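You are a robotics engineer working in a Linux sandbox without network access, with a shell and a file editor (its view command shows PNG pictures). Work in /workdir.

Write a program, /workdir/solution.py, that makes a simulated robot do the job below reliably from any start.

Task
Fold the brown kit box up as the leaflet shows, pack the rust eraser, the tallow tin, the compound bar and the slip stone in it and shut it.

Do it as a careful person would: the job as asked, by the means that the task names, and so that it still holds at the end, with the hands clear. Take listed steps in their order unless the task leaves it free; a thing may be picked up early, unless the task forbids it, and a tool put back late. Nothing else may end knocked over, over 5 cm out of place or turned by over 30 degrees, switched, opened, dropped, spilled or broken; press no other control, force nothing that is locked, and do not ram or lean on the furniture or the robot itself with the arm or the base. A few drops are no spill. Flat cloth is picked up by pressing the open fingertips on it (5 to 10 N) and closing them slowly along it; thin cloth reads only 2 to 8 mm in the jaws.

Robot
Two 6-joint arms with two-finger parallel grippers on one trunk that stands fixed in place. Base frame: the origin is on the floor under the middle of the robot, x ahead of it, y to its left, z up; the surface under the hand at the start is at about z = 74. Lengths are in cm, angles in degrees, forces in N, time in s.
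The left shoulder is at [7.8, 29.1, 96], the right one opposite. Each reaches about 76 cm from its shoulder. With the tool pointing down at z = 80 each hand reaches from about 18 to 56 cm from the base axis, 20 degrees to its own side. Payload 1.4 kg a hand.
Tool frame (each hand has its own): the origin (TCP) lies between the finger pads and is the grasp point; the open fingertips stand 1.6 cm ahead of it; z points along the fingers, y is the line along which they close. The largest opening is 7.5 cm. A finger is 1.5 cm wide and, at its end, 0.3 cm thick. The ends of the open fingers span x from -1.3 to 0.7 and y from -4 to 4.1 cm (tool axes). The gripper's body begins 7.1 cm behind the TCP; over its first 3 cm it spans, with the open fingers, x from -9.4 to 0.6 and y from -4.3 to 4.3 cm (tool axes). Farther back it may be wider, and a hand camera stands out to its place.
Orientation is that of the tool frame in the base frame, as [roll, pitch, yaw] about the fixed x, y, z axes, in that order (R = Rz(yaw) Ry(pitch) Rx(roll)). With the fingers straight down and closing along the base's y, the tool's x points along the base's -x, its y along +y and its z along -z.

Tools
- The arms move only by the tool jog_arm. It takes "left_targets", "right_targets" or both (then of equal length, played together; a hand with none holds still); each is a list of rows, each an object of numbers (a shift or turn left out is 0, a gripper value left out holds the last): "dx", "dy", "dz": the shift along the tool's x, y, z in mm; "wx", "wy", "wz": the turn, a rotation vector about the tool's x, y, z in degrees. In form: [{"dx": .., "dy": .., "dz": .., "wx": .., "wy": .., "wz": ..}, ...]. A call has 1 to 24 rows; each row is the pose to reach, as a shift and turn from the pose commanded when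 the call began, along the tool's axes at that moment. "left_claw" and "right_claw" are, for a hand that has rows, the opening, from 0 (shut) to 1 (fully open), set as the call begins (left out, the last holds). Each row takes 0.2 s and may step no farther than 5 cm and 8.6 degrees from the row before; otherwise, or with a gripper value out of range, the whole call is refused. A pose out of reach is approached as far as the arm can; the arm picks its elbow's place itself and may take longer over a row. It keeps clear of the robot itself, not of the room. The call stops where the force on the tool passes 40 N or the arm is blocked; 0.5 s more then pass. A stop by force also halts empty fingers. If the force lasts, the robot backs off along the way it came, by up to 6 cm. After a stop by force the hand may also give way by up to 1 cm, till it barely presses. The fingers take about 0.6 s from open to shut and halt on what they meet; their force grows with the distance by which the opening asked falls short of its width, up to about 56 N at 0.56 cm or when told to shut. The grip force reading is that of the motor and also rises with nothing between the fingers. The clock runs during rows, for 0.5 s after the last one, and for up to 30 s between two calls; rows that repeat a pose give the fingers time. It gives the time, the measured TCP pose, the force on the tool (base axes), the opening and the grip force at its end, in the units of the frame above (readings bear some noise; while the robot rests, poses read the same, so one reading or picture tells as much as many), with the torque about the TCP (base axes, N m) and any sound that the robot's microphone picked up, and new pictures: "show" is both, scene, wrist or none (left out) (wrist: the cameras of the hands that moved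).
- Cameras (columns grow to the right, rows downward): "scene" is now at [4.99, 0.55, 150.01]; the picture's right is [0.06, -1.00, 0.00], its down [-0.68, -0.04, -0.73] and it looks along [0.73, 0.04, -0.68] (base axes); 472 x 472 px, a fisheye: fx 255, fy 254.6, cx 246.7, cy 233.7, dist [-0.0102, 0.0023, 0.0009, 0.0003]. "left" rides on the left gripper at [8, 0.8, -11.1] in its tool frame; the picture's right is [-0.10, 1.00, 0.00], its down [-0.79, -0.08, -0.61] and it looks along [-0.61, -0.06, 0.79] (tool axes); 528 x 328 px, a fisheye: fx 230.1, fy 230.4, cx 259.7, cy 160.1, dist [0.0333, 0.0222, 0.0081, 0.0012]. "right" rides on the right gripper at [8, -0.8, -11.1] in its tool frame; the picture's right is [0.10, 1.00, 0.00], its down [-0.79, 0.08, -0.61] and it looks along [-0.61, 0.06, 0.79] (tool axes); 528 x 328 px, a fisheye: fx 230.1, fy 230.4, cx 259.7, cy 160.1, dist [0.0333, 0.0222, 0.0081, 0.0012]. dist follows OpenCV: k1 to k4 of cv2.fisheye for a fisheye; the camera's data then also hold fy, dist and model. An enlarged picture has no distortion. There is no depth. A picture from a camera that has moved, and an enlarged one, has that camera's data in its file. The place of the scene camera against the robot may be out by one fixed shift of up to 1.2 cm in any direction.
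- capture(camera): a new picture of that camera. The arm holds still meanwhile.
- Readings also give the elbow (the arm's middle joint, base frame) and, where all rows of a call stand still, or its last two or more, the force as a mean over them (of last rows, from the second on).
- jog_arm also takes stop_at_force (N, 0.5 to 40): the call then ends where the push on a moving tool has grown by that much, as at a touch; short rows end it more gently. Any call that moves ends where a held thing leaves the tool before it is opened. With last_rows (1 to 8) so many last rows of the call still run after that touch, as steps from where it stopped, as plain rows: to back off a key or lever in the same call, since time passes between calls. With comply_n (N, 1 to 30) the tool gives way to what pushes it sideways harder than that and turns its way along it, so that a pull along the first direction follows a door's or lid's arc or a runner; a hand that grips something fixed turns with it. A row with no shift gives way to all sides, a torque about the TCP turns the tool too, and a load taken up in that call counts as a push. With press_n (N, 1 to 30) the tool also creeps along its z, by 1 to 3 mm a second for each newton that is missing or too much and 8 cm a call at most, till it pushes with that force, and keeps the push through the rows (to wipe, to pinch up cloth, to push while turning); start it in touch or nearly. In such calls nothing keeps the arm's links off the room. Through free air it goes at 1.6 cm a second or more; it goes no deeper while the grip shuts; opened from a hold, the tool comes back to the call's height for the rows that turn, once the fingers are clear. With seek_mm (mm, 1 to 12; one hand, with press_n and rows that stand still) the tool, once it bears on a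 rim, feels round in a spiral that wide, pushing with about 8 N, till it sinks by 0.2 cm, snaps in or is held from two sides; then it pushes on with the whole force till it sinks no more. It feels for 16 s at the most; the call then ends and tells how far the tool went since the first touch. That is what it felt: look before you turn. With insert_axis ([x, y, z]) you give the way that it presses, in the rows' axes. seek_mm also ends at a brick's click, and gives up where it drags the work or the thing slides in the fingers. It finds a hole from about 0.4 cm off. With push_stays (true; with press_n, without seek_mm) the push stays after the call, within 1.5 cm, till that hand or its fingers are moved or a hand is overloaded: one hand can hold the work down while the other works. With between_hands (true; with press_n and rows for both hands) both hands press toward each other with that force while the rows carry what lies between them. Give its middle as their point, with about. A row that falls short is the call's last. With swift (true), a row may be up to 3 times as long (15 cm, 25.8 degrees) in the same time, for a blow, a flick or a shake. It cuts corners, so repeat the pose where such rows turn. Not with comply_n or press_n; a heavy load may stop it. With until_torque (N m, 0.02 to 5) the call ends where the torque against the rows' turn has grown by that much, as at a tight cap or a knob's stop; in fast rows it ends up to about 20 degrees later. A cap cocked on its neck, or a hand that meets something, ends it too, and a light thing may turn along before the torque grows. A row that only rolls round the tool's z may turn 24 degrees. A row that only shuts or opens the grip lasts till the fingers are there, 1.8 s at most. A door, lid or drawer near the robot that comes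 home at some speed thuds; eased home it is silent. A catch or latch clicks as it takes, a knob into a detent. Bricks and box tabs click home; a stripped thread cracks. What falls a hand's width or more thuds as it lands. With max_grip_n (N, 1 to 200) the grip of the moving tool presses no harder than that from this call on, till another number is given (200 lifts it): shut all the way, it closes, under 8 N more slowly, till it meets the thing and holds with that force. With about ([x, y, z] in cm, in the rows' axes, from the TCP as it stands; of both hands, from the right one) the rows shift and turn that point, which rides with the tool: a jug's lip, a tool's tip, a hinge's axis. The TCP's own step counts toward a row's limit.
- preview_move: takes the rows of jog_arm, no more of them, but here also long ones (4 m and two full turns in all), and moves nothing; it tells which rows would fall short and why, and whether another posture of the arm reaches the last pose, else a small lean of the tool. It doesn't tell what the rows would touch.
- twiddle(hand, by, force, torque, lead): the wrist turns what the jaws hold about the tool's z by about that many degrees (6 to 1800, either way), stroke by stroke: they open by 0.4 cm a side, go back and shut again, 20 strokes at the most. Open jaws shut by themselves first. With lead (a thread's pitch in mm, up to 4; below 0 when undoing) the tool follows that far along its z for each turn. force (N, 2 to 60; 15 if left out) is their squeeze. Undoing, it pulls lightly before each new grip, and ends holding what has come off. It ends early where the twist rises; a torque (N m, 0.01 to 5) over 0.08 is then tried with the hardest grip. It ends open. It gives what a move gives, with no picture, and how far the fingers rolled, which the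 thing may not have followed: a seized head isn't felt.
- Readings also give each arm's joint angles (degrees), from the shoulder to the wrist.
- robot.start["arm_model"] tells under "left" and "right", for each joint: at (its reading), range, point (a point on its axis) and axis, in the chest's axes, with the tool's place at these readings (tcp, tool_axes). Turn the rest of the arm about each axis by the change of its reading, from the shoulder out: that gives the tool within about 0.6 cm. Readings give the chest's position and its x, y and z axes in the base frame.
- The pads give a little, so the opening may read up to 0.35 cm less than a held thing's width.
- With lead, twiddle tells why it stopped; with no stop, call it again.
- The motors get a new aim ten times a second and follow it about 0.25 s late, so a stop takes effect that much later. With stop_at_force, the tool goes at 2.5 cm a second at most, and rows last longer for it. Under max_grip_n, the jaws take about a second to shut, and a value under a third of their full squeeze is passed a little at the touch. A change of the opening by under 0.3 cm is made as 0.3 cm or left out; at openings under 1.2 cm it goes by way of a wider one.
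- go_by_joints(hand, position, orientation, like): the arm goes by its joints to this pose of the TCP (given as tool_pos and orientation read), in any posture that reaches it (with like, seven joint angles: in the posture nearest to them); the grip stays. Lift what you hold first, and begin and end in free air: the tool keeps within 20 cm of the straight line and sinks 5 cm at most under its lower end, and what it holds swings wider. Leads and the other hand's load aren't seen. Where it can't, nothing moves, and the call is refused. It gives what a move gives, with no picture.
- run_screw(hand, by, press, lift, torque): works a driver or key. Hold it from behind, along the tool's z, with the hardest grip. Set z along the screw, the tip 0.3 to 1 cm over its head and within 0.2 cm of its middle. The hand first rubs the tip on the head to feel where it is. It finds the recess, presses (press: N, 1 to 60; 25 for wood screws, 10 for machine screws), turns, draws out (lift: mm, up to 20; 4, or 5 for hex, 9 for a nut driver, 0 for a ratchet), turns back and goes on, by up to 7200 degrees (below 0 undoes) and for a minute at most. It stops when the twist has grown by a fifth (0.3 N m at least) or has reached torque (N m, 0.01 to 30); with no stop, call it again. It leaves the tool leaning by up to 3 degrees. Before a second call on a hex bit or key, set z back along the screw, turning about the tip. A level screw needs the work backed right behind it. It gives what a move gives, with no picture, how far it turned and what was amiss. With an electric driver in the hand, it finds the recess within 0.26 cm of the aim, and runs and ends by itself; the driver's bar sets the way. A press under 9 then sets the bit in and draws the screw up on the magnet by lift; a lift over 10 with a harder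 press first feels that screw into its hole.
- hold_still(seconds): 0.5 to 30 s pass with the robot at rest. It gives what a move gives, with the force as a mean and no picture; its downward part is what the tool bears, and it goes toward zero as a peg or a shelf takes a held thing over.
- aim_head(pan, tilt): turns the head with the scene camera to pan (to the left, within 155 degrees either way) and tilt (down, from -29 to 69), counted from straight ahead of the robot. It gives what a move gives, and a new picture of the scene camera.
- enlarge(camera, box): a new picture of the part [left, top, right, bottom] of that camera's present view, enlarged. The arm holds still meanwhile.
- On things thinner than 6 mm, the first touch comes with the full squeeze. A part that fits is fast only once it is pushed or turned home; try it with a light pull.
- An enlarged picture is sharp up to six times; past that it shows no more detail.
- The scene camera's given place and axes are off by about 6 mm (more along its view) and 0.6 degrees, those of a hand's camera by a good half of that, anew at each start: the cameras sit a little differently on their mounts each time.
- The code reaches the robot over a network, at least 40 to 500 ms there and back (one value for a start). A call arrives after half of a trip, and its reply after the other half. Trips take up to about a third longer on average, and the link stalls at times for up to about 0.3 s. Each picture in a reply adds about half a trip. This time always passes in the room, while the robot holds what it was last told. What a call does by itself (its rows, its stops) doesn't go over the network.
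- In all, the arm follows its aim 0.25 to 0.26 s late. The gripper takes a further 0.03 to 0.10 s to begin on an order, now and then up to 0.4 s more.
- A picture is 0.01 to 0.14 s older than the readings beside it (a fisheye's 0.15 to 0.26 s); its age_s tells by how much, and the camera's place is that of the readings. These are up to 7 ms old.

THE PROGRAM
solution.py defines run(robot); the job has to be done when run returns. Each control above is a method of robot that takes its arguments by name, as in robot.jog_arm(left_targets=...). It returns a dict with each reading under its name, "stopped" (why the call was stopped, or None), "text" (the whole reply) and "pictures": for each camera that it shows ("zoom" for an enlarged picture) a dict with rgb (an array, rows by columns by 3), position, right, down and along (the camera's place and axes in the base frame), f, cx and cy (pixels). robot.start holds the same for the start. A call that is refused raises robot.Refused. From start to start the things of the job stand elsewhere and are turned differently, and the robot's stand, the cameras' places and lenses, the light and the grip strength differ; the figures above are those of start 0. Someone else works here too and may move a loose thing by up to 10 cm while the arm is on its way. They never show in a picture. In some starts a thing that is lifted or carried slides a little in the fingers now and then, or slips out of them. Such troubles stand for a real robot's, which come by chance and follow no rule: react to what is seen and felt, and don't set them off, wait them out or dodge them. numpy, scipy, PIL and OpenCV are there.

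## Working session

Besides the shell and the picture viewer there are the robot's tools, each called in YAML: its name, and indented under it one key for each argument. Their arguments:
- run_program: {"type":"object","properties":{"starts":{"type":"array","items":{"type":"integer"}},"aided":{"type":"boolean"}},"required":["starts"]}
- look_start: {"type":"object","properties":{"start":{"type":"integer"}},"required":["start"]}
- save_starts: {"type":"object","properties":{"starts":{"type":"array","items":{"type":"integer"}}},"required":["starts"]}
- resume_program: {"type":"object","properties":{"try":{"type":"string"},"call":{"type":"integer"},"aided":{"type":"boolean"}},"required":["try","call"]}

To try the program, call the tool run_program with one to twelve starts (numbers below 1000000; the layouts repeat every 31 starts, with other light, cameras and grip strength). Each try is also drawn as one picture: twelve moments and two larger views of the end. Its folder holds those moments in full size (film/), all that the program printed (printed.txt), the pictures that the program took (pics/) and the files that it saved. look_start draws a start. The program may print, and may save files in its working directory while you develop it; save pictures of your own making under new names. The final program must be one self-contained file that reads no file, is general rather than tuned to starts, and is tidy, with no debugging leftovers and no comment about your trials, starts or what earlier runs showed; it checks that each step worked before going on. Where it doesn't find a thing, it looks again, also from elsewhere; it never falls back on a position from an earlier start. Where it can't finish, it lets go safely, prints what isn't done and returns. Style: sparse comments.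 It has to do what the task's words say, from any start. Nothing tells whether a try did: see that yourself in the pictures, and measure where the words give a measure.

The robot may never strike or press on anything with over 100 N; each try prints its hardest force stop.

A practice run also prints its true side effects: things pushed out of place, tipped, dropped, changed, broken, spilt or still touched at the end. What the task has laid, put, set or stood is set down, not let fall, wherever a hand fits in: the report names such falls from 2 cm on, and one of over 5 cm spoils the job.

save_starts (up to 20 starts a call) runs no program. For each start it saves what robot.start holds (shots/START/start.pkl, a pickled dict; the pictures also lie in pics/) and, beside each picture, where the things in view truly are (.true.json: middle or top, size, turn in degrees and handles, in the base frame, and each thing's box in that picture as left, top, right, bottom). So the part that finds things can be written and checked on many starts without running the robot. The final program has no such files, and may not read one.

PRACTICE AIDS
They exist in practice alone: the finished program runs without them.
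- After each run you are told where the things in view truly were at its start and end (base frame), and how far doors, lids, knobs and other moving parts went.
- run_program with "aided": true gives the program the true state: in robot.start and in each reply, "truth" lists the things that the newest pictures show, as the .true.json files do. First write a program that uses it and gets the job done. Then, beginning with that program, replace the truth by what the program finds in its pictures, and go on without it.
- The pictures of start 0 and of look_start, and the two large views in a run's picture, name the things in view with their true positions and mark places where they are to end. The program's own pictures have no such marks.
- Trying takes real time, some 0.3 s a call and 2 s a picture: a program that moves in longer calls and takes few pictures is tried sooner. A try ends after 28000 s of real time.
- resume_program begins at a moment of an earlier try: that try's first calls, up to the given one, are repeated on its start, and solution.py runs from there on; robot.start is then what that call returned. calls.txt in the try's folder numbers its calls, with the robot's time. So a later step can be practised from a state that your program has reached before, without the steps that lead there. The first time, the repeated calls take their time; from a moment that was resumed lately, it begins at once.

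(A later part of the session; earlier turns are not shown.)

```bash
cd /workdir && cat src/g_fold.py
```

```text
def round_about(hinge, out, angle, radius, push=0, lag=0, up=UP):
    """A point on the circle round a crease, from out toward up, and a push along the circle."""
    (s, c), (sp, cp) = sincos(angle), sincos(angle + lag)
    return hinge + radius * (out * c + up * s), push * (up * cp - out * sp)


class Folder(Carrier):
    """Folds the creases. s is 1 for the far side of the box and -1 for the near one, e 1 for its back, -1 for its front."""

    def clamp(self, arm, s, v, force=0):
        """Takes a standing side wall between the jaws, and presses it on the table."""
        B = self.box
        R = B.lean(arm, 32, 8 if B(s * SIDE, v, 0)[0] > 53 else -4 * s)
        self.go(arm, B(s * (SIDE + 0.2), v, 1.8), R, claw=0.6)
        self.move({arm: [(B(s * SIDE, v, 1.5), R)] * 3}, claw=0)
        if force:
            self.move({arm: [(arm.tip(), R, -3 * UP), (arm.tip() - 0.5 * UP, R, -force * UP)]}, step=1.5)
        self.st(arm, 'clamp')  #D

    def unclamp(self, arm):
        p, R = arm.tip(), arm.aim[1]
        self.move({arm: [(p, R)]})
        self.move({arm: [(p, R)] * 2 + [(p + 9 * UP, R)]}, claw=0.6)

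    def tilt(self, arm, holder, hinge, out, top, force):
        """Breaks a crease: the holder keeps its panel down while the arm tips the clamped box up, and back."""
        start, R = arm.tip(), arm.aim[1]

        def tipped(angle, share=1):
            Q = turn(np.cross(UP, out), angle)
            return hinge + Q @ (start - hinge), Q @ R, Q @ UP * min(angle / 4, force) * share

        self.move({arm: [tipped(a) for a in (4, 8, 12, 20, top)]}, step=1.5)
        self.ang('tilt', 'scene'); self.st(arm, 'top')  #D
        self.wait(2)
        self.move({arm: [tipped(20, 0.4), tipped(10, 0)]}, step=1.5)
        p, Rh = holder.tip(), holder.aim[1]
        self.move({holder: [(p, Rh, -2 * UP), (p + 3 * UP + out, Rh), (p + 10 * UP + out, Rh)],
                   arm: [tipped(a, 0) for a in (10, 5, 0)]}, step=1.5)
        self.unclamp(arm)

    def catch(self, arm, rim, out, R, push):
        """Brings an open fingertip in along the table up against the card's rim; tells the tip and where it stopped."""
        gap = np.clip(rim[0] - 22.3, 0.9, 1.5)
        pt, start = finger(R, out), rim + gap * out
        if start[0] > self.edge + 1.2:
            start[2], down = self.touch(arm, start, R, 3, pt, claw=1)[2], -2.5 * UP
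        else:
            start[2], down = TABLE + (-0.3 if rim[0] < self.edge - 1 else 0.75), NONE
            self.go(arm, start + 2 * UP, R, pt, claw=1)
            self.move({arm: [(start, R)] * 2}, pt=pt, step=0.5)
            start[2] -= np.clip(arm.tip(pt)[2] - start[2], -0.6, 0.6)
        self.st(arm, 'down', pt)  #D
        self.move({arm: [(start, R, down), (start - gap * out, R, down - push * out)]}, pt=pt, step=0.6)
        self.st(arm, 'in', pt)  #D
        return pt, arm.tip(pt)

    def swing(self, arm, hinge, out, R, pt, radius, top, moment, up=UP):
        """Pushes a panel on round its crease, a little at a time, and harder where it doesn't give."""
        last, most = -90, 4 * moment
        for _ in range(18):
            x, z = (arm.tip(pt) - hinge) @ np.c_[out, up]
            angle = (np.degrees(np.arctan2(z, x)) + 90) % 360 - 90
            if angle > top - 4:
                break
            moment, last = min(moment * (1.15 if angle < last + 5 else 1), most), angle
            target = min(angle + 18, top)
            p, force = round_about(hinge, out, target, radius, moment / max(np.hypot(x, z), radius), angle + 10 - target, up)
            if not self.move({arm: [(p, R, force)] * 2}, pt=pt, step=1.5) and self.reply['stopped']:
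                break

    def fold_over(self, arm, crease, out, length, R, top, seconds):
        """Lifts a pre-broken panel by its rim, lays it over by top and lets it spring back."""
        hinge, radius, lean = crease + 0.5 * UP, 0.72 * length, 0.9 * (R[:, 2] @ out) / R[2, 2]
        pt, tip = self.catch(arm, crease + (length - 0.3) * out, out, R, 4)
        felt = (tip - crease) @ out + lean - length
        if felt > -1.5:
            rows = [round_about(hinge + (felt - lean) * out - 1.2 * UP, out, a, length, push, 60 - a)
                    for a, push in ((15, 7), (30, 7.5), (45, 6.5), (60, 6))]
            self.move({arm: [(p, R, force) for p, force in rows]}, pt=pt, step=1)
            self.ang('lift', arm.name); self.st(arm, '60', pt)  #D
            hinge += min(felt, 1) / 2 * out
        self.swing(arm, hinge, out, R, pt, radius, top, 17)
        self.ang('over', arm.name); self.st(arm, 'over', pt)  #D
        self.wait(seconds)
        rows = [round_about(hinge, out, a, radius, 1.5) for a in (top - 5, (top + 85) / 2, 90)]
        self.move({arm: [(p, R, force) for p, force in rows] + [(hinge + 2.5 * out + z * UP, R) for z in (5, 10)]}, pt=pt, step=1.5)

    def break_far_side(self):
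        """Holds the far side down and lifts the rest of the blank by its near rim."""
        B, arm, holder = self.box, self.front, self.back
        out = B.way(-1, 0, 0)
        self.hold(holder, B(11.3, 2, CARD), B.lean(holder, 34, 10), 3 * out - 15 * UP)
        self.st(holder, 'hold')  #D
        R, length = B.lean(arm, 35, 13 if B.middle[0] > 39.5 else 6, -15), 2 * SIDE + WALL
        pt, tip = self.catch(arm, B(-SIDE - WALL, B.local(holder.tip())[1] - 1, 0), out, R, 5)

        def lifted(angle, along, across):
            p, force = round_about(tip - length * out, out, angle, length, across)
            return p, R, force - along * unit(p - tip + length * out)

        self.move({arm: [lifted(0, 6, -2)] + [lifted(a, 6, min(0.3 + a / 8, 1.5)) for a in (2, 6, 12, 20, 28, 38)]}, pt=pt, step=1.5)
        self.ang('lift', 'scene'); self.st(arm, 'top', pt)  #D
        self.wait(2)
        self.move({arm: [lifted(25, 4, 0.5), lifted(15, 2, 0), (lifted(15, 0, 0)[0] + 2.5 * out, R)]}, pt=pt, step=2)
        self.leave(holder)

    def break_near_side(self):
        B, arm, holder = self.box, self.front, self.back
        self.hold(holder, B(-11.2, 2, CARD), B.lean(holder, 34, np.clip(2 * (B.middle[0] - 39), -5, 8)), -15 * UP)
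        self.st(holder, 'hold')  #D
        self.clamp(arm, 1, -2)
        self.tilt(arm, holder, B(-SIDE, 0, 0), B.way(-1, 0, 0), 38, 2.5)

    def fold_side(self, s, top):
        B, arm, holder = self.box, self.front, self.back
        u = max(-3 * s, self.edge + 6 - B.middle[0])
        self.hold(holder, B(u, 4, CARD), B.lean(holder, 34, 10 if s > 0 else -7), B.way(3 * s, 0, -16))
        self.st(holder, 'hold')  #D
        self.fold_over(arm, B(s * SIDE, -3.5, 0), B.way(s, 0, 0), WALL, B.lean(arm, 35, -13 * s, 15 * s), top, 8)
        self.leave(holder)
        self.angles.update({('ear', s, e): -15 for e in (-1, 1)})

    def fold_ear(self, s, e):
        """Sweeps the ear round with one finger, then pinches it against its wall."""
        B, (arm, holder) = self.box, (self.front, self.back)[::-e]
        self.clamp(holder, s, -3.4 * e, 14)
        R = B.lean(arm, 30, 0, 10 * (s > 0))
        hinge, out, inward = B(s * (SIDE + 0.2), e * EAR, 2.5), B.way(0, e, 0), B.way(-s, 0, 0)
        pt = finger(R, inward, 5.7)
        self.go(arm, round_about(hinge, out, -68, 5, up=inward)[0], R, claw=0)
        self.st(arm, 'ear'); self.ang('ear', 'scene')  #D
        self.move({arm: [(round_about(hinge, out, -20, 4.5, up=inward)[0], R)] * 2}, pt=pt, claw=5.7 / JAW, step=1.5)
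        self.swing(arm, hinge, out, R, pt, 4, 130, 11, inward)
        self.ang('swept', arm.name); self.st(arm, 'swept', pt)  #D
        R = B.lean(arm, 30)
        self.move({arm: [(B(s * (SIDE - 0.6), e * 5, 2.8), R)] * 6}, claw=1.2 / JAW, step=1)
        self.ang('pinched', arm.name); self.st(arm, 'pinched')  #D
        self.move({arm: [(B(s * (SIDE - 2), e * v, z), R) for v, z in ((5, 3.5), (7, 5.5), (8, 9))]}, claw=1, step=1)
        self.unclamp(holder)

    def break_front(self):
        B, arm, holder = self.box, self.back, self.front
        self.hold(holder, B(self.axis(), -10.5, CARD), B.lean(holder, 35), -15 * UP)
        self.st(holder, 'hold')  #D
        self.clamp(arm, -1, 4)
        self.tilt(arm, holder, B(0, -END, 0), B.way(0, -1, 0), 34, 3)

    def axis(self):
        """Where across the box it can be pressed on without tipping over the table's edge."""
        return max(0, self.edge + 7 - self.box.middle[0])

    def lift_front(self, arm):
        """Lifts the flat front wall by its rim; it stays up by a third."""
        B = self.box
        out, R = B.way(0, -1, 0), B.square(arm, 25)
        pt = finger(R, out)
        start = self.touch(arm, B(0, -22, 0), R, 2, pt, claw=1)
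        hinge = B(0, -END, start[2] - TABLE)
        rows = [round_about(hinge - 1.2 * UP, out, a, 10.6, 3.5, max(55 - a, 0)) for a in range(15, 76, 10)]
        self.move({arm: [(start, R, -UP), (hinge + 10.9 * out, R, -2 * out - UP)] + [(p, R, force) for p, force in rows]},
                  pt=pt, step=1.5)
        self.move({arm: [(p, R) for p, _ in rows[-2:-5:-1]] + [(B(0, -22, 8), R), (B(0, -22, 13), R)]}, pt=pt)

    def roll_front(self, arm):
        """Stands the front wall up and rolls the inner wall over the ears, pushing near the creases so that both fold."""
        B = self.box
        out, R = B.way(0, -1, 0), B.square(arm, 35)
        pt = finger(R, -out) - 0.3 * R.T @ out
        low = [(B(0, v, z), B.square(arm, 27)) for v, z in ((-21.5, 7), (-21.5, 4.1), (-16.2, 4.1))]
        rows = [round_about(B(0, -END, 0.5), out, a, 8.3, push) for a, push in ((45, 1.5), (60, 2.5), (75, 3), (90, 3.5))]
        self.go(arm, *low[0], pt, claw=1, over=13)
        if not self.move({arm: low + [(p, R, force) for p, force in rows]}, pt=pt, step=1.2):
            self.leave(arm, aside=3 * out)
            return False
        self.ang('up', arm.name); self.st(arm, 'up', pt)  #D
        for angle, v in ((100, -8.4), (120, -8.4), (150, -8.6), (170, -9)):
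            p, force = round_about(B(0, v, 6), out, angle, 2.8, 9)
            self.move({arm: [(p, R, force)] * 2}, pt=pt, step=1)
            if angle > 140: self.ang('rolled', arm.name); self.st(arm, 'rolled', pt)  #D
        return True

    def gather_front(self, arm, stages):
        """One finger keeps the front wall upright while the other closes on the inner wall."""
        B = self.box
        for width, side, down in stages:
            R = B.square(arm, side)
            pt = finger(R, B.way(0, -1, 0), width)
            self.move({arm: [(B(0, -9.3, 3), R, B.way(0, 2.5, -down))] * 2}, pt=pt, claw=width / JAW, step=1)
            self.ang('gather', arm.name); self.st(arm, 'gather', pt)  #D

    def pinch_front(self, arm):
        """Squeezes the inner wall's tabs along the floor to their slots; as the grip eases, a push draws them in."""
        B = self.box
        R = B.square(arm, 0)
        for width in (2.2, 2.6, 2.6, 3):
            self.move({arm: [(B(0, -8.2, 1.7), R, -4 * UP)] * 4}, claw=width / JAW, step=1, max_grip_n=200)
            for _ in range(2):
                if arm.width > 1.05:
                    self.move({arm: [(arm.tip(), R, -3 * UP)] * 10}, claw=0)
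                    self.ang('shut', arm.name); self.st(arm, 'shut')  #D
            if arm.width < 1.05 and arm.tip()[2] < TABLE + 3.6:
                break
        for grip, force in ((30, 27), (22, 26), (16, 22), (11, 16)) * 2:
            if 'click' not in self.heard and 0.5 < arm.width < 1.05:
                self.move({arm: [(arm.tip(), R, -force * UP)] * 6}, claw=0, max_grip_n=grip)
                self.ang('pinched', arm.name); self.st(arm, 'pinch')  #D
        p = arm.tip()
        self.move({arm: [(p, R, -5 * UP), (p, R)]})
        self.move({arm: [(p, R)] * 3}, claw=1, max_grip_n=200)
        if 'click' not in self.heard:
            self.move({arm: [(p + B.way(0, -1, 3), R), (p + B.way(0, -1.5, 6), R)]}, step=1.5)
        self.move({arm: [(arm.aim[0] + R @ TIP + 10 * UP, R)]})
        self.ang('released', arm.name)  #D

    def fold_front(self):
        B, arm, holder = self.box, self.front, self.back
        self.hold(holder, B(0, 3, CARD), B.lean(holder, 34), B.way(0, -3, -16))
        self.st(holder, 'hold')  #D
        sprung = self.angles.get('inner', 0) > 15
        if sprung:
            R = B.square(arm, 55)
            self.go(arm, B(0, -18, 3.3), R, finger(R, B.way(0, -1, 0)), claw=1, over=13)
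            self.gather_front(arm, ((JAW, 55, 0), (5.8, 48, 1)))
        elif self.angles['front'] < 28:
            self.lift_front(arm)
        if sprung or self.roll_front(arm):
            self.gather_front(arm, ((4.6, 36, 4), (3.6, 15, 6), (2.8, 0, 5)))
            self.pinch_front(arm)
        self.leave(holder)

    def press_front(self):
        """Presses on the standing front wall's top."""
        B, arm = self.box, self.front
        top, R = B(self.axis(), -8.35, WALL + CARD), B.lean(arm, 0, 8)
        self.go(arm, top + 1.5 * UP, R, claw=0)
        top += (top - arm.tip()) * (0.7, 0.7, 0)
        self.move({arm: [(top, R, -4 * UP)]}, step=0.5)
        self.st(arm, 'on top')  #D
        for force in (18, 30):
            if arm.tip()[2] > TABLE + 4.6 and 'click' not in self.heard:
                self.move({arm: [(arm.tip(), R, -force * UP)] * 3}, step=1.5)
                self.ang('pressed', arm.name); self.st(arm, 'pressed')  #D
        self.leave(arm)

    def fold_back(self):
        """Folds the back wall's crease by standing the tray up on it."""
        B, arm, holder = self.box, self.front, self.back
        self.hold(holder, B(-1.2, 11.2, CARD), B.square(holder, 48), B.way(0, -2, -20))
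        self.st(holder, 'hold')  #D
        hinge, out, R = B(0, END, 0), B.way(0, -1, 0), B.square(arm, 55)
        self.go(arm, B(0, -11, 3), R, claw=0)
        self.move({arm: [(B(0, -9, 3), R, -5 * out)]}, step=0.7)
        self.st(arm, 'on')  #D
        x, z = (arm.tip() - hinge) @ np.c_[out, UP]

        def tipped(angle, across, along=6):
            p, force = round_about(hinge, out, angle + np.degrees(np.arctan2(z, x)), np.hypot(x, z), across)
            return p, B.square(arm, 55 - 0.45 * angle), force - along * unit(p - hinge)

        self.move({arm: [tipped(a, min(a / 3, 2.2)) for a in (0, 3, 8, 15, 30, 45)]}, step=1.5)
        self.ang('45', 'scene'); self.st(arm, '45'); self.st(holder, 'h')  #D
        self.move({arm: [tipped(a, 1.8) for a in (60, 75, 88)]}, step=1.5)
        self.ang('88', 'scene'); self.st(arm, '88'); self.st(holder, 'h')  #D
        self.move({arm: [tipped(a, (a - 50) / 40) for a in (80, 60, 45, 30, 20)] + [tipped(20, 0, 0), (B(0, -12, 10), R)]}, step=1.5)
        self.ang('free', 'scene')  #D
        self.leave(holder, aside=-4 * out)
        self.park(holder)
        self.rock_back()

    def rock_back(self):
        """Brings the tray, which may stay tipped up on the folded back crease, down on the table."""
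        B, arm = self.box, self.front
        R = B.square(arm, 5)
        arc = [round_about(B(self.axis(), END, CARD), B.way(0, -1, 0), a, 6)[0] for a in (55, 35, 20, 4)]
        self.go(arm, arc[0], R, claw=0, over=17)
        self.move({arm: [(p, R) for p in arc[1:]] + [(arc[-1], R, -2 * UP)]}, step=0.7)
        self.leave(arm, 14)

    def break_wing(self, s):
        B, arm, holder = self.box, self.front, self.back
        self.hold(holder, B(s * 10.8, 24, CARD), B.lean(holder, 30, 10 if s > 0 else -3), -15 * UP)
        self.st(holder, 'hold')  #D
        self.clamp(arm, -s, 2.5)
        self.tilt(arm, holder, B(s * WING, 0, 0), B.way(s, 0, 0), 38, 2)

    def break_flap(self):
        B, arm, holder = self.box, self.front, self.back
        self.hold(holder, B(0, 32, CARD), B.lean(holder, 30), -15 * UP)
        self.st(holder, 'hold')  #D
        self.clamp(arm, -1, 2.5)
        self.tilt(arm, holder, B(0, FLAP, 0), B.way(0, 1, 0), 34, 1.5)

    def hold_lid(self, u, push):
        """Presses the lid, which hovers on the folded back crease, down on the table."""
        B, arm = self.box, self.front
        hinge, out = B(max(u, self.edge + 5 - B.middle[0]), END, CARD), B.way(0, 1, 0)
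        R = B.square(arm, 22, np.clip(3 * (hinge[0] - 41), 0, 12))
        arc = [round_about(hinge, out, a, 9.7)[0] for a in (50, 35, 20, 8, 1)]
        self.go(arm, arc[0], R, claw=0, over=15)
        self.move({arm: [(p, R) for p in arc[1:]] + [(arc[-1], R, -4 * UP)]}, step=0.7)
        self.move({arm: [(arm.tip(), R, push - 16 * UP)]})
        self.st(arm, 'hold'); self.ang('lid held', 'scene')  #D

    def free_lid(self):
        B, arm = self.box, self.front
        R, hinge = arm.aim[1], B(B.local(arm.tip())[0], END, CARD)
        arc = [round_about(hinge, B.way(0, 1, 0), a, norm(arm.tip() - hinge))[0] for a in (0, 10, 25, 45)]
        self.move({arm: [(arc[0], R, -3 * UP)] + [(p, R) for p in arc[1:]] + [(arc[-1] + 8 * UP, R)]}, step=1.5)
        self.rock_back()

    def fold_wing(self, s):
        B, arm = self.box, self.back
        self.hold_lid(-3 * s, B.way(3 * s, 0, 0))
        self.fold_over(arm, B(s * WING, 25, 0), B.way(s, 0, 0), 4.66, B.lean(arm, 35, -13 * s, 15 * s), 166, 2)
        self.park(arm)
        self.free_lid()

    def fold_flap(self, top):
        B, arm = self.box, self.back
        self.hold_lid(0, B.way(0, 3, 0))
        self.fold_over(arm, B(0, FLAP, 0), B.way(0, 1, 0), 4.6, B.square(arm, 25), top, 0.5)
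        self.park(arm)
        self.free_lid()

    def behind_lid(self, wall, lid, along, push, side, drag=0):
        """A way for the back hand: on the lid's outside, along from its crease, with the creases at these angles."""
        B, (s, c), (sl, cl) = self.box, sincos(wall), sincos(wall + lid)
        return (B(0, END + WALL * c + along * cl + 0.4 * sl, CARD / 2 + WALL * s + along * sl - 0.4 * cl), B.square(self.back, side),
                B.way(0, drag * cl - push * sl, drag * sl + push * cl))

    def raise_lid(self):
        """Stands the back wall up with the lid on it, and breaks the lid's crease."""
        B, arm, holder, way = self.box, self.back, self.front, self.behind_lid
        self.hold(holder, B(0, -1, CARD), B.square(holder, 30), B.way(0, 2, -16))
        self.st(holder, 'hold')  #D
        R = B.square(arm, 62)
        self.go(arm, B(0, 34, 2.5), R, claw=0, over=16)
        self.move({arm: [(B(0, 28, 2.5), R), way(20, 3, 14, 1.5, 66), way(35, 5, 13.5, 1.5, 70)]
                   + [way(wall, 5, 13.5, 1.5, 70) for wall in (45, 60, 75, 90)]}, step=1.5)
        self.ang('90', 'scene'); self.st(arm, '90'); self.wl()  #D
        self.move({arm: [way(90, lid, 13.5, 2, 65) for lid in (15, 32)]}, step=1.5)
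        self.ang('30', 'scene'); self.st(arm, '30'); self.wl()  #D
        self.wait(30)
        self.move({arm: [way(wall, 10, 13.5, 0, 70) for wall in (90, 70, 50, 35)] + [(B(0, 31, 13), R), (B(0, 31, 24), R)]})
        self.leave(holder)

    def on_lid(self, lid, along, side, push=0, up=0):
        """A way for the front hand: on the lid's outside, with the back wall upright."""
        B, (s, c) = self.box, sincos(lid)
        return (B(0, END - CARD / 2 * (1 - c) - along * s, WALL + CARD / 2 * (1 + s) + along * c + up), B.square(self.front, side),
                B.way(0, push, -0.7 * (push > 0)))

    def shut_lid(self):
        """One hand brings the lid over; the other straddles its edge, steers the flap in and presses it home."""
        B, front, back, behind, on = self.box, self.front, self.back, self.behind_lid, self.on_lid
        pushing, sliding = finger(B.square(back, 30), B.way(0, -1, 0)), finger(B.square(front, 0), B.way(0, 1, 0))
        self.go(back, B(0, 31, 12), B.square(back, 66), pushing, claw=1, over=20)
        R = B.square(front, 60)
        self.go(front, B(0, -12, 4.5), R, claw=0)
        self.move({front: [(B(0, -9, 4.5), R)]}, step=0.7)
        self.st(front, 'stop')  #D
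        self.move({back: [behind(*way) for way in ((32, 8, 13.5, 0, 70), (45, 12, 13.5, 0.3, 70), (70, 18, 13.5, 0.7, 70),
                                                   (90, 28, 12, 1.2, 52), (90, 40, 9.5, 1.5, 40), (90, 50, 7, 2, 32))]},
                  pt=pushing, step=1.5)
        self.ang('50', 'scene'); self.st(back, '50', pushing); self.wl()  #D
        self.move({back: [behind(90, 68, 6.6, 2.2, 28)]}, pt=pushing, step=1)
        self.ang('68', 'zoom'); self.st(back, '68', pushing); self.wl()  #D
        self.move({front: [(B(0, -13, 5.5), R), (B(0, -14, 16), B.square(front, 20))]})
        self.move({front: [on(67, 11.4, 0, 0, up) for up in (6, 2, 0)]}, pt=sliding, claw=1, step=1)
        self.ang('on', 'scene'); self.st(front, 'on', sliding); self.wl()  #D
        self.move({front: [on(67, 10, 1, 2), on(67, 8.6, 4, 4)]}, pt=sliding, step=0.6)
        self.ang('folded', 'left'); self.st(front, 'folded', sliding); self.wl()  #D
        self.move({front: [on(74, 8.6, 11, 4), on(81, 8.6, 18, 4)]}, pt=sliding, step=0.6)
        self.ang('81', 'right'); self.st(front, '81', sliding); self.wl()  #D
        self.move({back: [behind(90, 84, 5, 4, 18)]}, pt=pushing, step=0.6)
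        self.move({front: [on(82, 9.5, 8), on(82, 11, 0, 0, 1.5), on(82, 12, 0, 0, 5)]}, pt=sliding, step=0.8)
        self.ang('off', 'zoom'); self.st(back, 'off', pushing); self.wl()  #D
        R = B.square(front, 25)
        self.move({front: [(B(0, -5.5, 11), R)] * 3}, claw=0)
        self.move({front: [(B(0, -5.5, 8), R, -2 * UP), (B(0, -5.5, 5.8), R, -6 * UP)]}, step=0.7)
        self.ang('down', 'scene'); self.st(front, 'down')  #D
        self.move({front: [(front.tip(), R, -12 * UP)] * 3})
        self.ang('12', 'scene'); self.st(front, '12')  #D
        self.wait(30)
        self.leave(back, aside=B.way(0, 8, 0), pt=pushing)
        self.leave(front, aside=B.way(0, -8, 0))
```

```bash
cd /workdir && cat src/h_job.py src/dev.py tools/mk.py; cat ex/s1.py ex/s3.py; cat tools/sum.sh tools/lg.sh
```

```text
class Job(Folder):
    """The leaflet's steps in their order, each checked in a picture."""

    def prepare(self):
        self.first_look()
        self.find_things(self.things)
        print('edge', self.edge, 'leaflet', self.leaflet, 'box', self.box.middle, self.box.yaw, [t.place[:2] for t in self.things])  #D
        for _ in range(3):
            before = self.box
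            good = self.calibrate_arms(3)
            print('calibration', good)  #D
            self.look()
            if min(good) >= 3 and norm(self.box.middle - before.middle) < 0.7:
                break
        else:
            raise Failed('the hand cameras do not make out the blank')
        self.y = -6 * self.box.lid
        self.make_room(self.things, (min(41, self.leaflet - 20), self.y), (self.near(), self.y))
        self.look()
        self.mark('room')  #D
        self.station(*[self.clear_of_edge(SIDE + WALL, 43.6)] * 2)
        good = self.calibrate_arms(5)
        print('calibration', good)  #D
        self.mark('ready')  #D

    def near(self):
        return min(max(41, self.edge + 12.5), self.leaflet - 17)

    def station(self, low, high):
        """Has the box square before the robot, between these distances."""
        x, y, _ = self.box.middle
        if not low - 0.6 < x < high + 0.6 or abs(y - self.y) > 3 or abs(self.box.yaw) > 5:
            self.shift(np.clip(x, low, high), self.y, (0, 20) if self.angles.get('front', 0) > 5 else (-11, 18))

    def clear_of_edge(self, rim, farthest):
        """A distance at which the near rim lies either well on the table or well over its edge."""
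        if self.edge + rim + 3.2 < farthest:
            return min(max(41, self.edge + rim + 3.2), self.leaflet - 15.8)
        return min(41, self.edge + rim - 1.7)

    def achieve(self, name, rest, low, high, fold):
        """Folds a crease, which should then rest at rest, till it is seen between low and high."""
        for attempt in range(4):
            fold(attempt)
            self.angles[name] = rest
            self.look(name)
            if low - 2 * attempt <= self.angles[name] <= high:
                return
        raise Failed('the %s does not stay folded' % (name if isinstance(name, str) else name[0]))

    def broken(self, name):
        """Tells whether a crease is seen to have taken a first set."""
        self.angles[name] = 13
        self.look(name, span=13)
        return self.angles[name] > 5

    def far_side(self, attempt):
        if attempt % 2 == 0 and self.angles.get(('side', 1), 0) < 76:
            x = self.clear_of_edge(SIDE + WALL, 43.6)
            for _ in range(3):
                self.station(x, x)
                self.break_far_side()
                if self.broken(('side', 1)):
                    break
        self.station(min(38, self.leaflet - 19), min(42, self.leaflet - 19))
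        self.fold_side(1, 153 + 3 * attempt)

    def near_side(self, attempt):
        """Where the near side can stand out over the table's edge, a finger gets under it as it is."""
        if self.edge > 28:
            self.station(max(39.5, self.edge + 7), self.edge + 12)
        else:
            x = min(max(41, self.edge + 14.5), self.leaflet - 15)
            for _ in range(3 * (self.angles.get(('side', -1), 0) < 5)):
                self.station(x, x + 2)
                self.break_near_side()
                if self.broken(('side', -1)):
                    break
            self.station(x, x + 2)
        self.fold_side(-1, 150 + 3 * attempt)

    def sides(self):
        self.achieve(('side', 1), 90, 85, 100, self.far_side)
        self.mark('far')  #D
        self.achieve(('side', -1), 90, 85, 100, self.near_side)
        self.mark('sides')  #D

    def ears(self):
        def ear(_):
            if s > 0:
                self.station(min(38, self.leaflet - 19), min(43, self.leaflet - 19))
            else:
                self.station(max(39, self.edge + 11.5), 52)
            self.fold_ear(s, e)

        for s, e in ((-1, -1), (1, -1), (1, 1), (-1, 1)):
            self.achieve(('ear', s, e), 90, 72, 115, ear)
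        self.mark('ears')  #D

    def front_wall(self):
        x = max(min(41, self.leaflet - 17), self.edge + 8)
        for _ in range(3):
            self.station(x - 1, x + 2)
            self.break_front()
            if self.broken('front'):
                break
        self.mark('prefront')  #D
        self.lock_front(x)

    def lock_front(self, x):
        self.heard = ''
        for _ in range(6):
            if self.angles['front'] > 78:
                self.press_front()
            else:
                self.station(x - 1, x + 2)
                self.heard = ''
                self.fold_front()
            self.look('front', guesses=[dict(zip(('front', 'top', 'inner'), a))
                                        for a in ((90, 83, 97), (50, 45, 55), (50, 50, 5), (30, 25, 25), (25, 0, 0))])
            if self.angles['front'] > 78 and 'click' in self.heard:
                self.angles.update({name: 90 for name in self.angles if name[0] == 'side' or name[::2] == ('ear', -1)}, front=90)
                self.mark('front')  #D
                return
        raise Failed('the front wall does not lock')

    def lid_creases(self):
        """Breaks the creases of the wings and the flap while the lid lies flat, then folds the back wall."""
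        near, x = min(max(39, self.edge + 14), self.leaflet - 16), min(max(41, self.edge + 6), 43.5, self.leaflet - 17.5)
        creases = [(('wing', 1), x - 1, x + 1, lambda: self.break_wing(1)), ('flap', x - 1, x + 1, self.break_flap)]
        if self.edge < 26.25:
            creases.insert(0, (('wing', -1), near, 45, lambda: self.break_wing(-1)))
        for name, low, high, crease in creases:
            for _ in range(3):
                self.station(low, high)
                crease()
                if self.broken(name):
                    break
        x = min(max(self.clear_of_edge(WING + 4.66, 43.3), self.edge + 6.5), 43.5)
        self.station(x - 0.2, x + 0.2)
        self.mark('creased')  #D
        self.achieve('back', 27, 15, 60, lambda _: self.fold_back())
        self.mark('back')  #D

    def lid_parts(self):
        for s in (1, -1):
            self.achieve(('wing', s), 96, 84, 125, lambda _: self.fold_wing(s))
        self.achieve('flap', 61, 50, 100, lambda attempt: self.fold_flap(117 + 6 * attempt))
        self.mark('flap')  #D
        self.angles['lid'] = 12
        self.achieve('back', 43, 33, 90, lambda _: self.raise_lid())
        self.mark('raised')  #D

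    def packed(self, thing, slack=2):
        """Tells whether the thing lies in the tray, and leaves room at the walls for the lid's wings and flap."""
        s, c = np.abs(sincos(0 if thing.round else thing.yaw - self.box.yaw))
        reach = np.abs(self.box.local(thing.place)[:2]) + np.array([(c, s), (s, c)]) @ thing.size[:2] / 2
        return (reach < vec(8.8, 7.4) + slack).all()

    def pack(self):
        def quarter(arm):
            """A free quarter of the tray, on the side of the hand that brings the thing."""
            others = [t.place for t in self.things if t is not thing and self.packed(t)]
            return min((self.box(u, v, CARD) for u in (3.9, -3.9) for v in (3.1, -2.9)),
                       key=lambda p: sum(9 * max(5.5 - norm(p - o), 0) for o in others) - arm.side * p[1] - 0.3 * p[0]), self.box.yaw

        for attempt in range(8):
            self.find_things(self.things)
            self.where()  #D
            left = [t for t in self.things if not self.packed(t, attempt // 3)]
            if not left:
                self.mark('packed')  #D
                return
            for thing in left:
                self.look()
                if not self.packed(thing):
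                    self.make_room([thing])
                self.carry(thing, quarter)
        raise Failed('the %s is not in the box' % left[0].name)

    def shut(self):
        for _ in range(3):
            self.look()
            self.shut_lid()
            self.look('lid', guesses=[dict(back=90, lid=90, flap=90), dict(back=60, lid=45, flap=60)])
            if self.angles['back'] + self.angles['lid'] > 170:
                return
        raise Failed('the lid does not stay shut')

    def let_go(self):
        """Puts back what a hand carries, takes all push off and brings the hands clear."""
        if self.load:
            arm, thing = self.load
            self.put(arm, thing, thing.place, thing.yaw)
        for arm in self.arms:
            self.move({arm: [(arm.tip(), arm.R)] * 3}, claw=0.6, max_grip_n=200)
        self.park()


def run(robot):
    job = Job(robot)
    steps = [('getting ready', job.prepare), ('the side walls', job.sides), ('the ears', job.ears),
             ('the front wall', job.front_wall), ('the back wall', job.lid_creases), ('the wings and the flap', job.lid_parts),
             ('packing', job.pack), ('shutting the lid', job.shut)]
    steps = steps[FIRST:]  #D
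    for i, (_, step) in enumerate(steps):
        try:
            step()
        except (Failed, robot.Refused) as trouble:
            print('Stopped: %s. Not done: %s.' % (trouble, ', '.join(name for name, _ in steps[i:])))
            try:
                job.let_go()
            except (Failed, robot.Refused) as trouble:
                print('The hands may not be clear: %s.' % trouble)
            return
    print('The box is folded, packed and shut.')

# ---- development only ----
import pickle,builtins,os,base64,zlib
np.set_printoptions(precision=1,suppress=True,linewidth=200)
RES=None
def print(*a):
    if os.environ.get('DRY'): return builtins.print(*a)
    with open('log.txt','a') as f: builtins.print(*a,file=f)
TN={'front wall':'front','wall top':'top','inner wall':'inner','back wall':'back','lid':'lid','lid flap':'flap'}
nm=lambda k:k if isinstance(k,str) else k[0]+''.join('+' if x>0 else '-' for x in k[1:])
class Dev(Job):
    def __init__(s,robot):
        s.n=0; s.truth={}; s.seen=[]; s.shown={}
        if RES:
            s.__dict__.update(pickle.loads(zlib.decompress(base64.b64decode(RES)))); s.robot=robot
            for a in s.arms: a.lead=getattr(a,'lead',9.2)
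            for t,n in zip(s.things,make_things()): t.looks=n.looks
        else: super().__init__(robot)
        s.note(robot.start)
    def note(s,r):
        if r.get('truth'):
            s.seen=[t['name'].replace('brown kit box ','') for t in r['truth']]
            s.truth.update(zip(s.seen,r['truth']))
    def call(s,name,**k):
        s.n+=1; r=super().call(name,**k); s.note(r)
        extra=[l[:150] for l in r['text'].split('\n') if l and not l.startswith(('t:','left_','right_','chest','head','stops so far','stopped in','heard')) and 'joints allow' not in l]
        if r.get('heard'): print('  SOUND',s.n,r.get('heard'))
        if name=='jog_arm' and (extra or r['stopped']): print('  [%d]'%s.n,(r['stopped'] or '')[:90],*extra)
        return r
    def mark(s,tag):
        print('MARK',tag,s.n)
        d={k:v for k,v in s.__dict__.items() if k not in ('robot','view','scene','reply','cells','before')}
        d['reply']={k:v for k,v in s.reply.items() if k!='pictures'}
        sc=View.__new__(View); sc.origin,sc.axes,sc.light=s.scene.origin,s.scene.axes,np.zeros(s.scene.light.shape,'uint8'); sc.camera={k:v for k,v in s.scene.camera.items() if k!='rgb'}
        d['scene']=sc; d['cells']=s.cells
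        class P(pickle.Pickler):
            def reducer_override(p,o):
                if isinstance(o,type) and o.__name__ in ('Arm','Chain','Box','Thing','View'): return eval,("CLASSES['%s']"%o.__name__,)
                return NotImplemented
        with open('mark_%s_%d.pkl'%(tag,s.n),'wb') as f: P(f).dump(d)
    def st(s,a,tag,pt=TIP):
        B=s.box; print('[%d] %s %s at'%(s.n,tag,a.name[0]),B.local(a.tip(pt)),'off',B.R.T@(a.tip(pt)-a.aim[0]-a.aim[1]@pt),'F',B.R.T@a.force(pt),'w',a.width)
    def true_angles(s):
        out={}; m=s.box.lid
        for n in s.seen:
            t=s.truth[n]
            if 'now' not in t: continue
            w=n.split(); sg=(-1 if w[0]=='left' else 1)*m
            out[TN[n] if n in TN else ('side',sg) if w[1]=='side' else ('wing',sg) if w[1]=='lid' else ('ear',sg,-1 if w[1]=='front' else 1)]=t['now']
        if 'lid' in s.seen and 'back' not in out and not s.truth['brown kit box']['tilt']: out['back']=s.wall()
        return out
    def ang(s,tag,cam=None):
        if cam=='zoom': s.zoom(s.box_points())
        elif cam: s.call('capture',camera=cam)
        b=s.truth.get('brown kit box')
        if not b: return
        now={k:v for k,v in s.true_angles().items() if abs(v-s.shown.get(k,0))>(0.6 if k in ("top","inner") else 1.9)}; s.shown.update(now)
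        print('[%d] %s:'%(s.n,tag),', '.join('%s %d'%(nm(n),round(v)) for n,v in now.items()),'|',*b['centre'][:2],int(b['yaw']),'tilt %d'%b['tilt'] if b['tilt'] else '')
    def wall(s):
        l=s.truth['lid']; b=s.truth['brown kit box']; _,v,z=Box(lying(*b['centre'][:2],wrap(b['yaw'],180),s.box.lid)).local(vec(*l['centre'])); a=np.radians(l['now'])
        return np.degrees(np.arctan2(z-0.15,v-END)-np.arctan2(8.15*np.sin(a),WALL+8.15*np.cos(a)))
    def where(s):
        b=s.truth.get('brown kit box')
        if not b: return
        B=Box(lying(*b['centre'][:2],wrap(b['yaw'],180),s.box.lid))
        print('    ',*['%s %s %d%s'%(t.name.split()[1],B.local(vec(*s.truth[t.name]['centre'])),wrap(s.truth[t.name]['yaw']-B.yaw,180),' tilt %d'%s.truth[t.name]['tilt'] if s.truth[t.name].get('tilt') else '') for t in s.things if t.name in s.truth])
    def wl(s):
        if 'lid' in s.seen: print('    wall %.0f lid %.0f'%(s.wall(),s.truth['lid']['now']))
    def look(s,*a,**k):
        try: super().look(*a,**k)
        finally:
            B=s.box; s.ang('look (%.1f %.1f %.0f) q=%.2f %s'%(*B.middle[:2],B.yaw,s.count,' '.join('%s=%d'%(nm(n),s.angles.get(n,0)) for n in a)))
            if s.truth: pickle.dump(dict(pic=s.view.camera,fix=s.fix,pose=B.pose,angles=dict(s.angles),before=s.before,true=s.true_angles(),shown=dict(s.shown),box=s.truth['brown kit box']),open('look_%03d.pkl'%s.n,'wb'))
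builtins.CLASSES={c.__name__:c for c in (Arm,Chain,Box,Thing,View)}

Job=Dev
FIRST=0
#!/usr/bin/env python3
# mk.py files... [@run_start:mark]
import sys,glob,base64,zlib
src=''.join(open(f).read() for f in sorted(glob.glob('/workdir/src/[a-y]_*.py')))+open('/workdir/src/dev.py').read()
for a in sys.argv[1:]:
    if a[0]=='@':
        r,m=a[1:].split(':'); f=glob.glob('/workdir/runs/%s/mark_%s_*.pkl'%(r,m))[0]
        src+='\nFIRST=%d\n'%dict(ready=1,far=1,sides=2,ears=3,prefront=3,front=4,creased=4,back=5,flap=5,raised=6,packed=7).get(m,0)
        src+='\nRES=%r\n'%base64.b64encode(zlib.compress(open(f,'rb').read())).decode(); print(f)
    else: src+=open(a).read()
open('/workdir/solution.py','w').write(src)

def run(robot):
    job = Job(robot)
    try: job.shift(41, job.y, (-11, 18))
    except Failed as e: print(e)

def run(robot):
    job = Job(robot); arm = job.right
    def centre():
        job.call('capture', camera='scene'); return vec(*job.truth['brown kit box']['centre'])
    for name, side, out, claw in (('lean',15,0,0),('lean',15,10,0),('lean',15,22,0),('lean',0,0,0),('lean',35,0,0),('lean',35,10,0),('square',0,0,0),('square',15,10,0),('square',30,0,0),('square',0,20,0),('lean',15,0,0.3),('square',0,10,0.3)):
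        res=[]
        for d in (vec(3,0,0), vec(-3,0,0)):
            B = Box(lying(*job.box.middle[:2], 0)); R = getattr(B, name)(arm, side, out)
            c0 = centre(); p = job.box(0, 5, CARD)
            job.touch(arm, p, R, 7, claw=claw, over=4)
            t0 = arm.tip()
            job.drag({arm: t0 + d}, {arm: R}); t1 = arm.tip()
            job.leave(arm, 3); c1 = centre()
            job.box = Box(lying(*(job.box.middle + c1 - c0)[:2], job.truth['brown kit box']['yaw']))
            res.append('%.1f/%.1f z%.2f' % ((c1 - c0)[0], (t1 - t0)[0], t0[2] - TABLE))
        print('RES', name, side, out, claw, res)
#!/bin/bash
# short summary of each start of the last (or RUN) try
N=${RUN:-$(ls /workdir/runs | sort | tail -1 | cut -c1-3)}
for R in /workdir/runs/${N}_*; do echo "== $(basename $R) $(grep -E '^(edge|calib)' $R/log.txt | sed -E 's/box.*//; s/np.int64//g; s/(\.[0-9])[0-9]+/\1/g' | tr '\n' ' ')"; grep MARK $R/log.txt | cut -c6- | tr '\n' ' '; echo; grep -E "^  \[|SOUND|Stopped|The " $R/log.txt | sed -E 's/, approached as far as the arm can//; s/the arm can.t take that pose from this posture; //; s/ hand out of reach//' | cut -c1-130 | head -${1:-8}; done
#!/bin/bash
# lg.sh run_start from to [grep -v pattern]
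awk -v a=${2:-0} -v b=${3:-9999} '{if (match($0,/\[[0-9]+\]/)) n=substr($0,RSTART+1,RLENGTH-2)+0; if (n>=a && n<=b) print}' /workdir/runs/$1/log.txt | sed -E 's/ +/ /g; s/\[ /[/g; s/ \]/]/g; s/array//g; s/, approached as far as the arm can//; s/the arm can.t take that pose from this posture; //; s/ w [0-9.]+$/&/; s/([0-9])\.([] ])/\1\2/g' | grep -E "${4:-.}" | cut -c1-150
```

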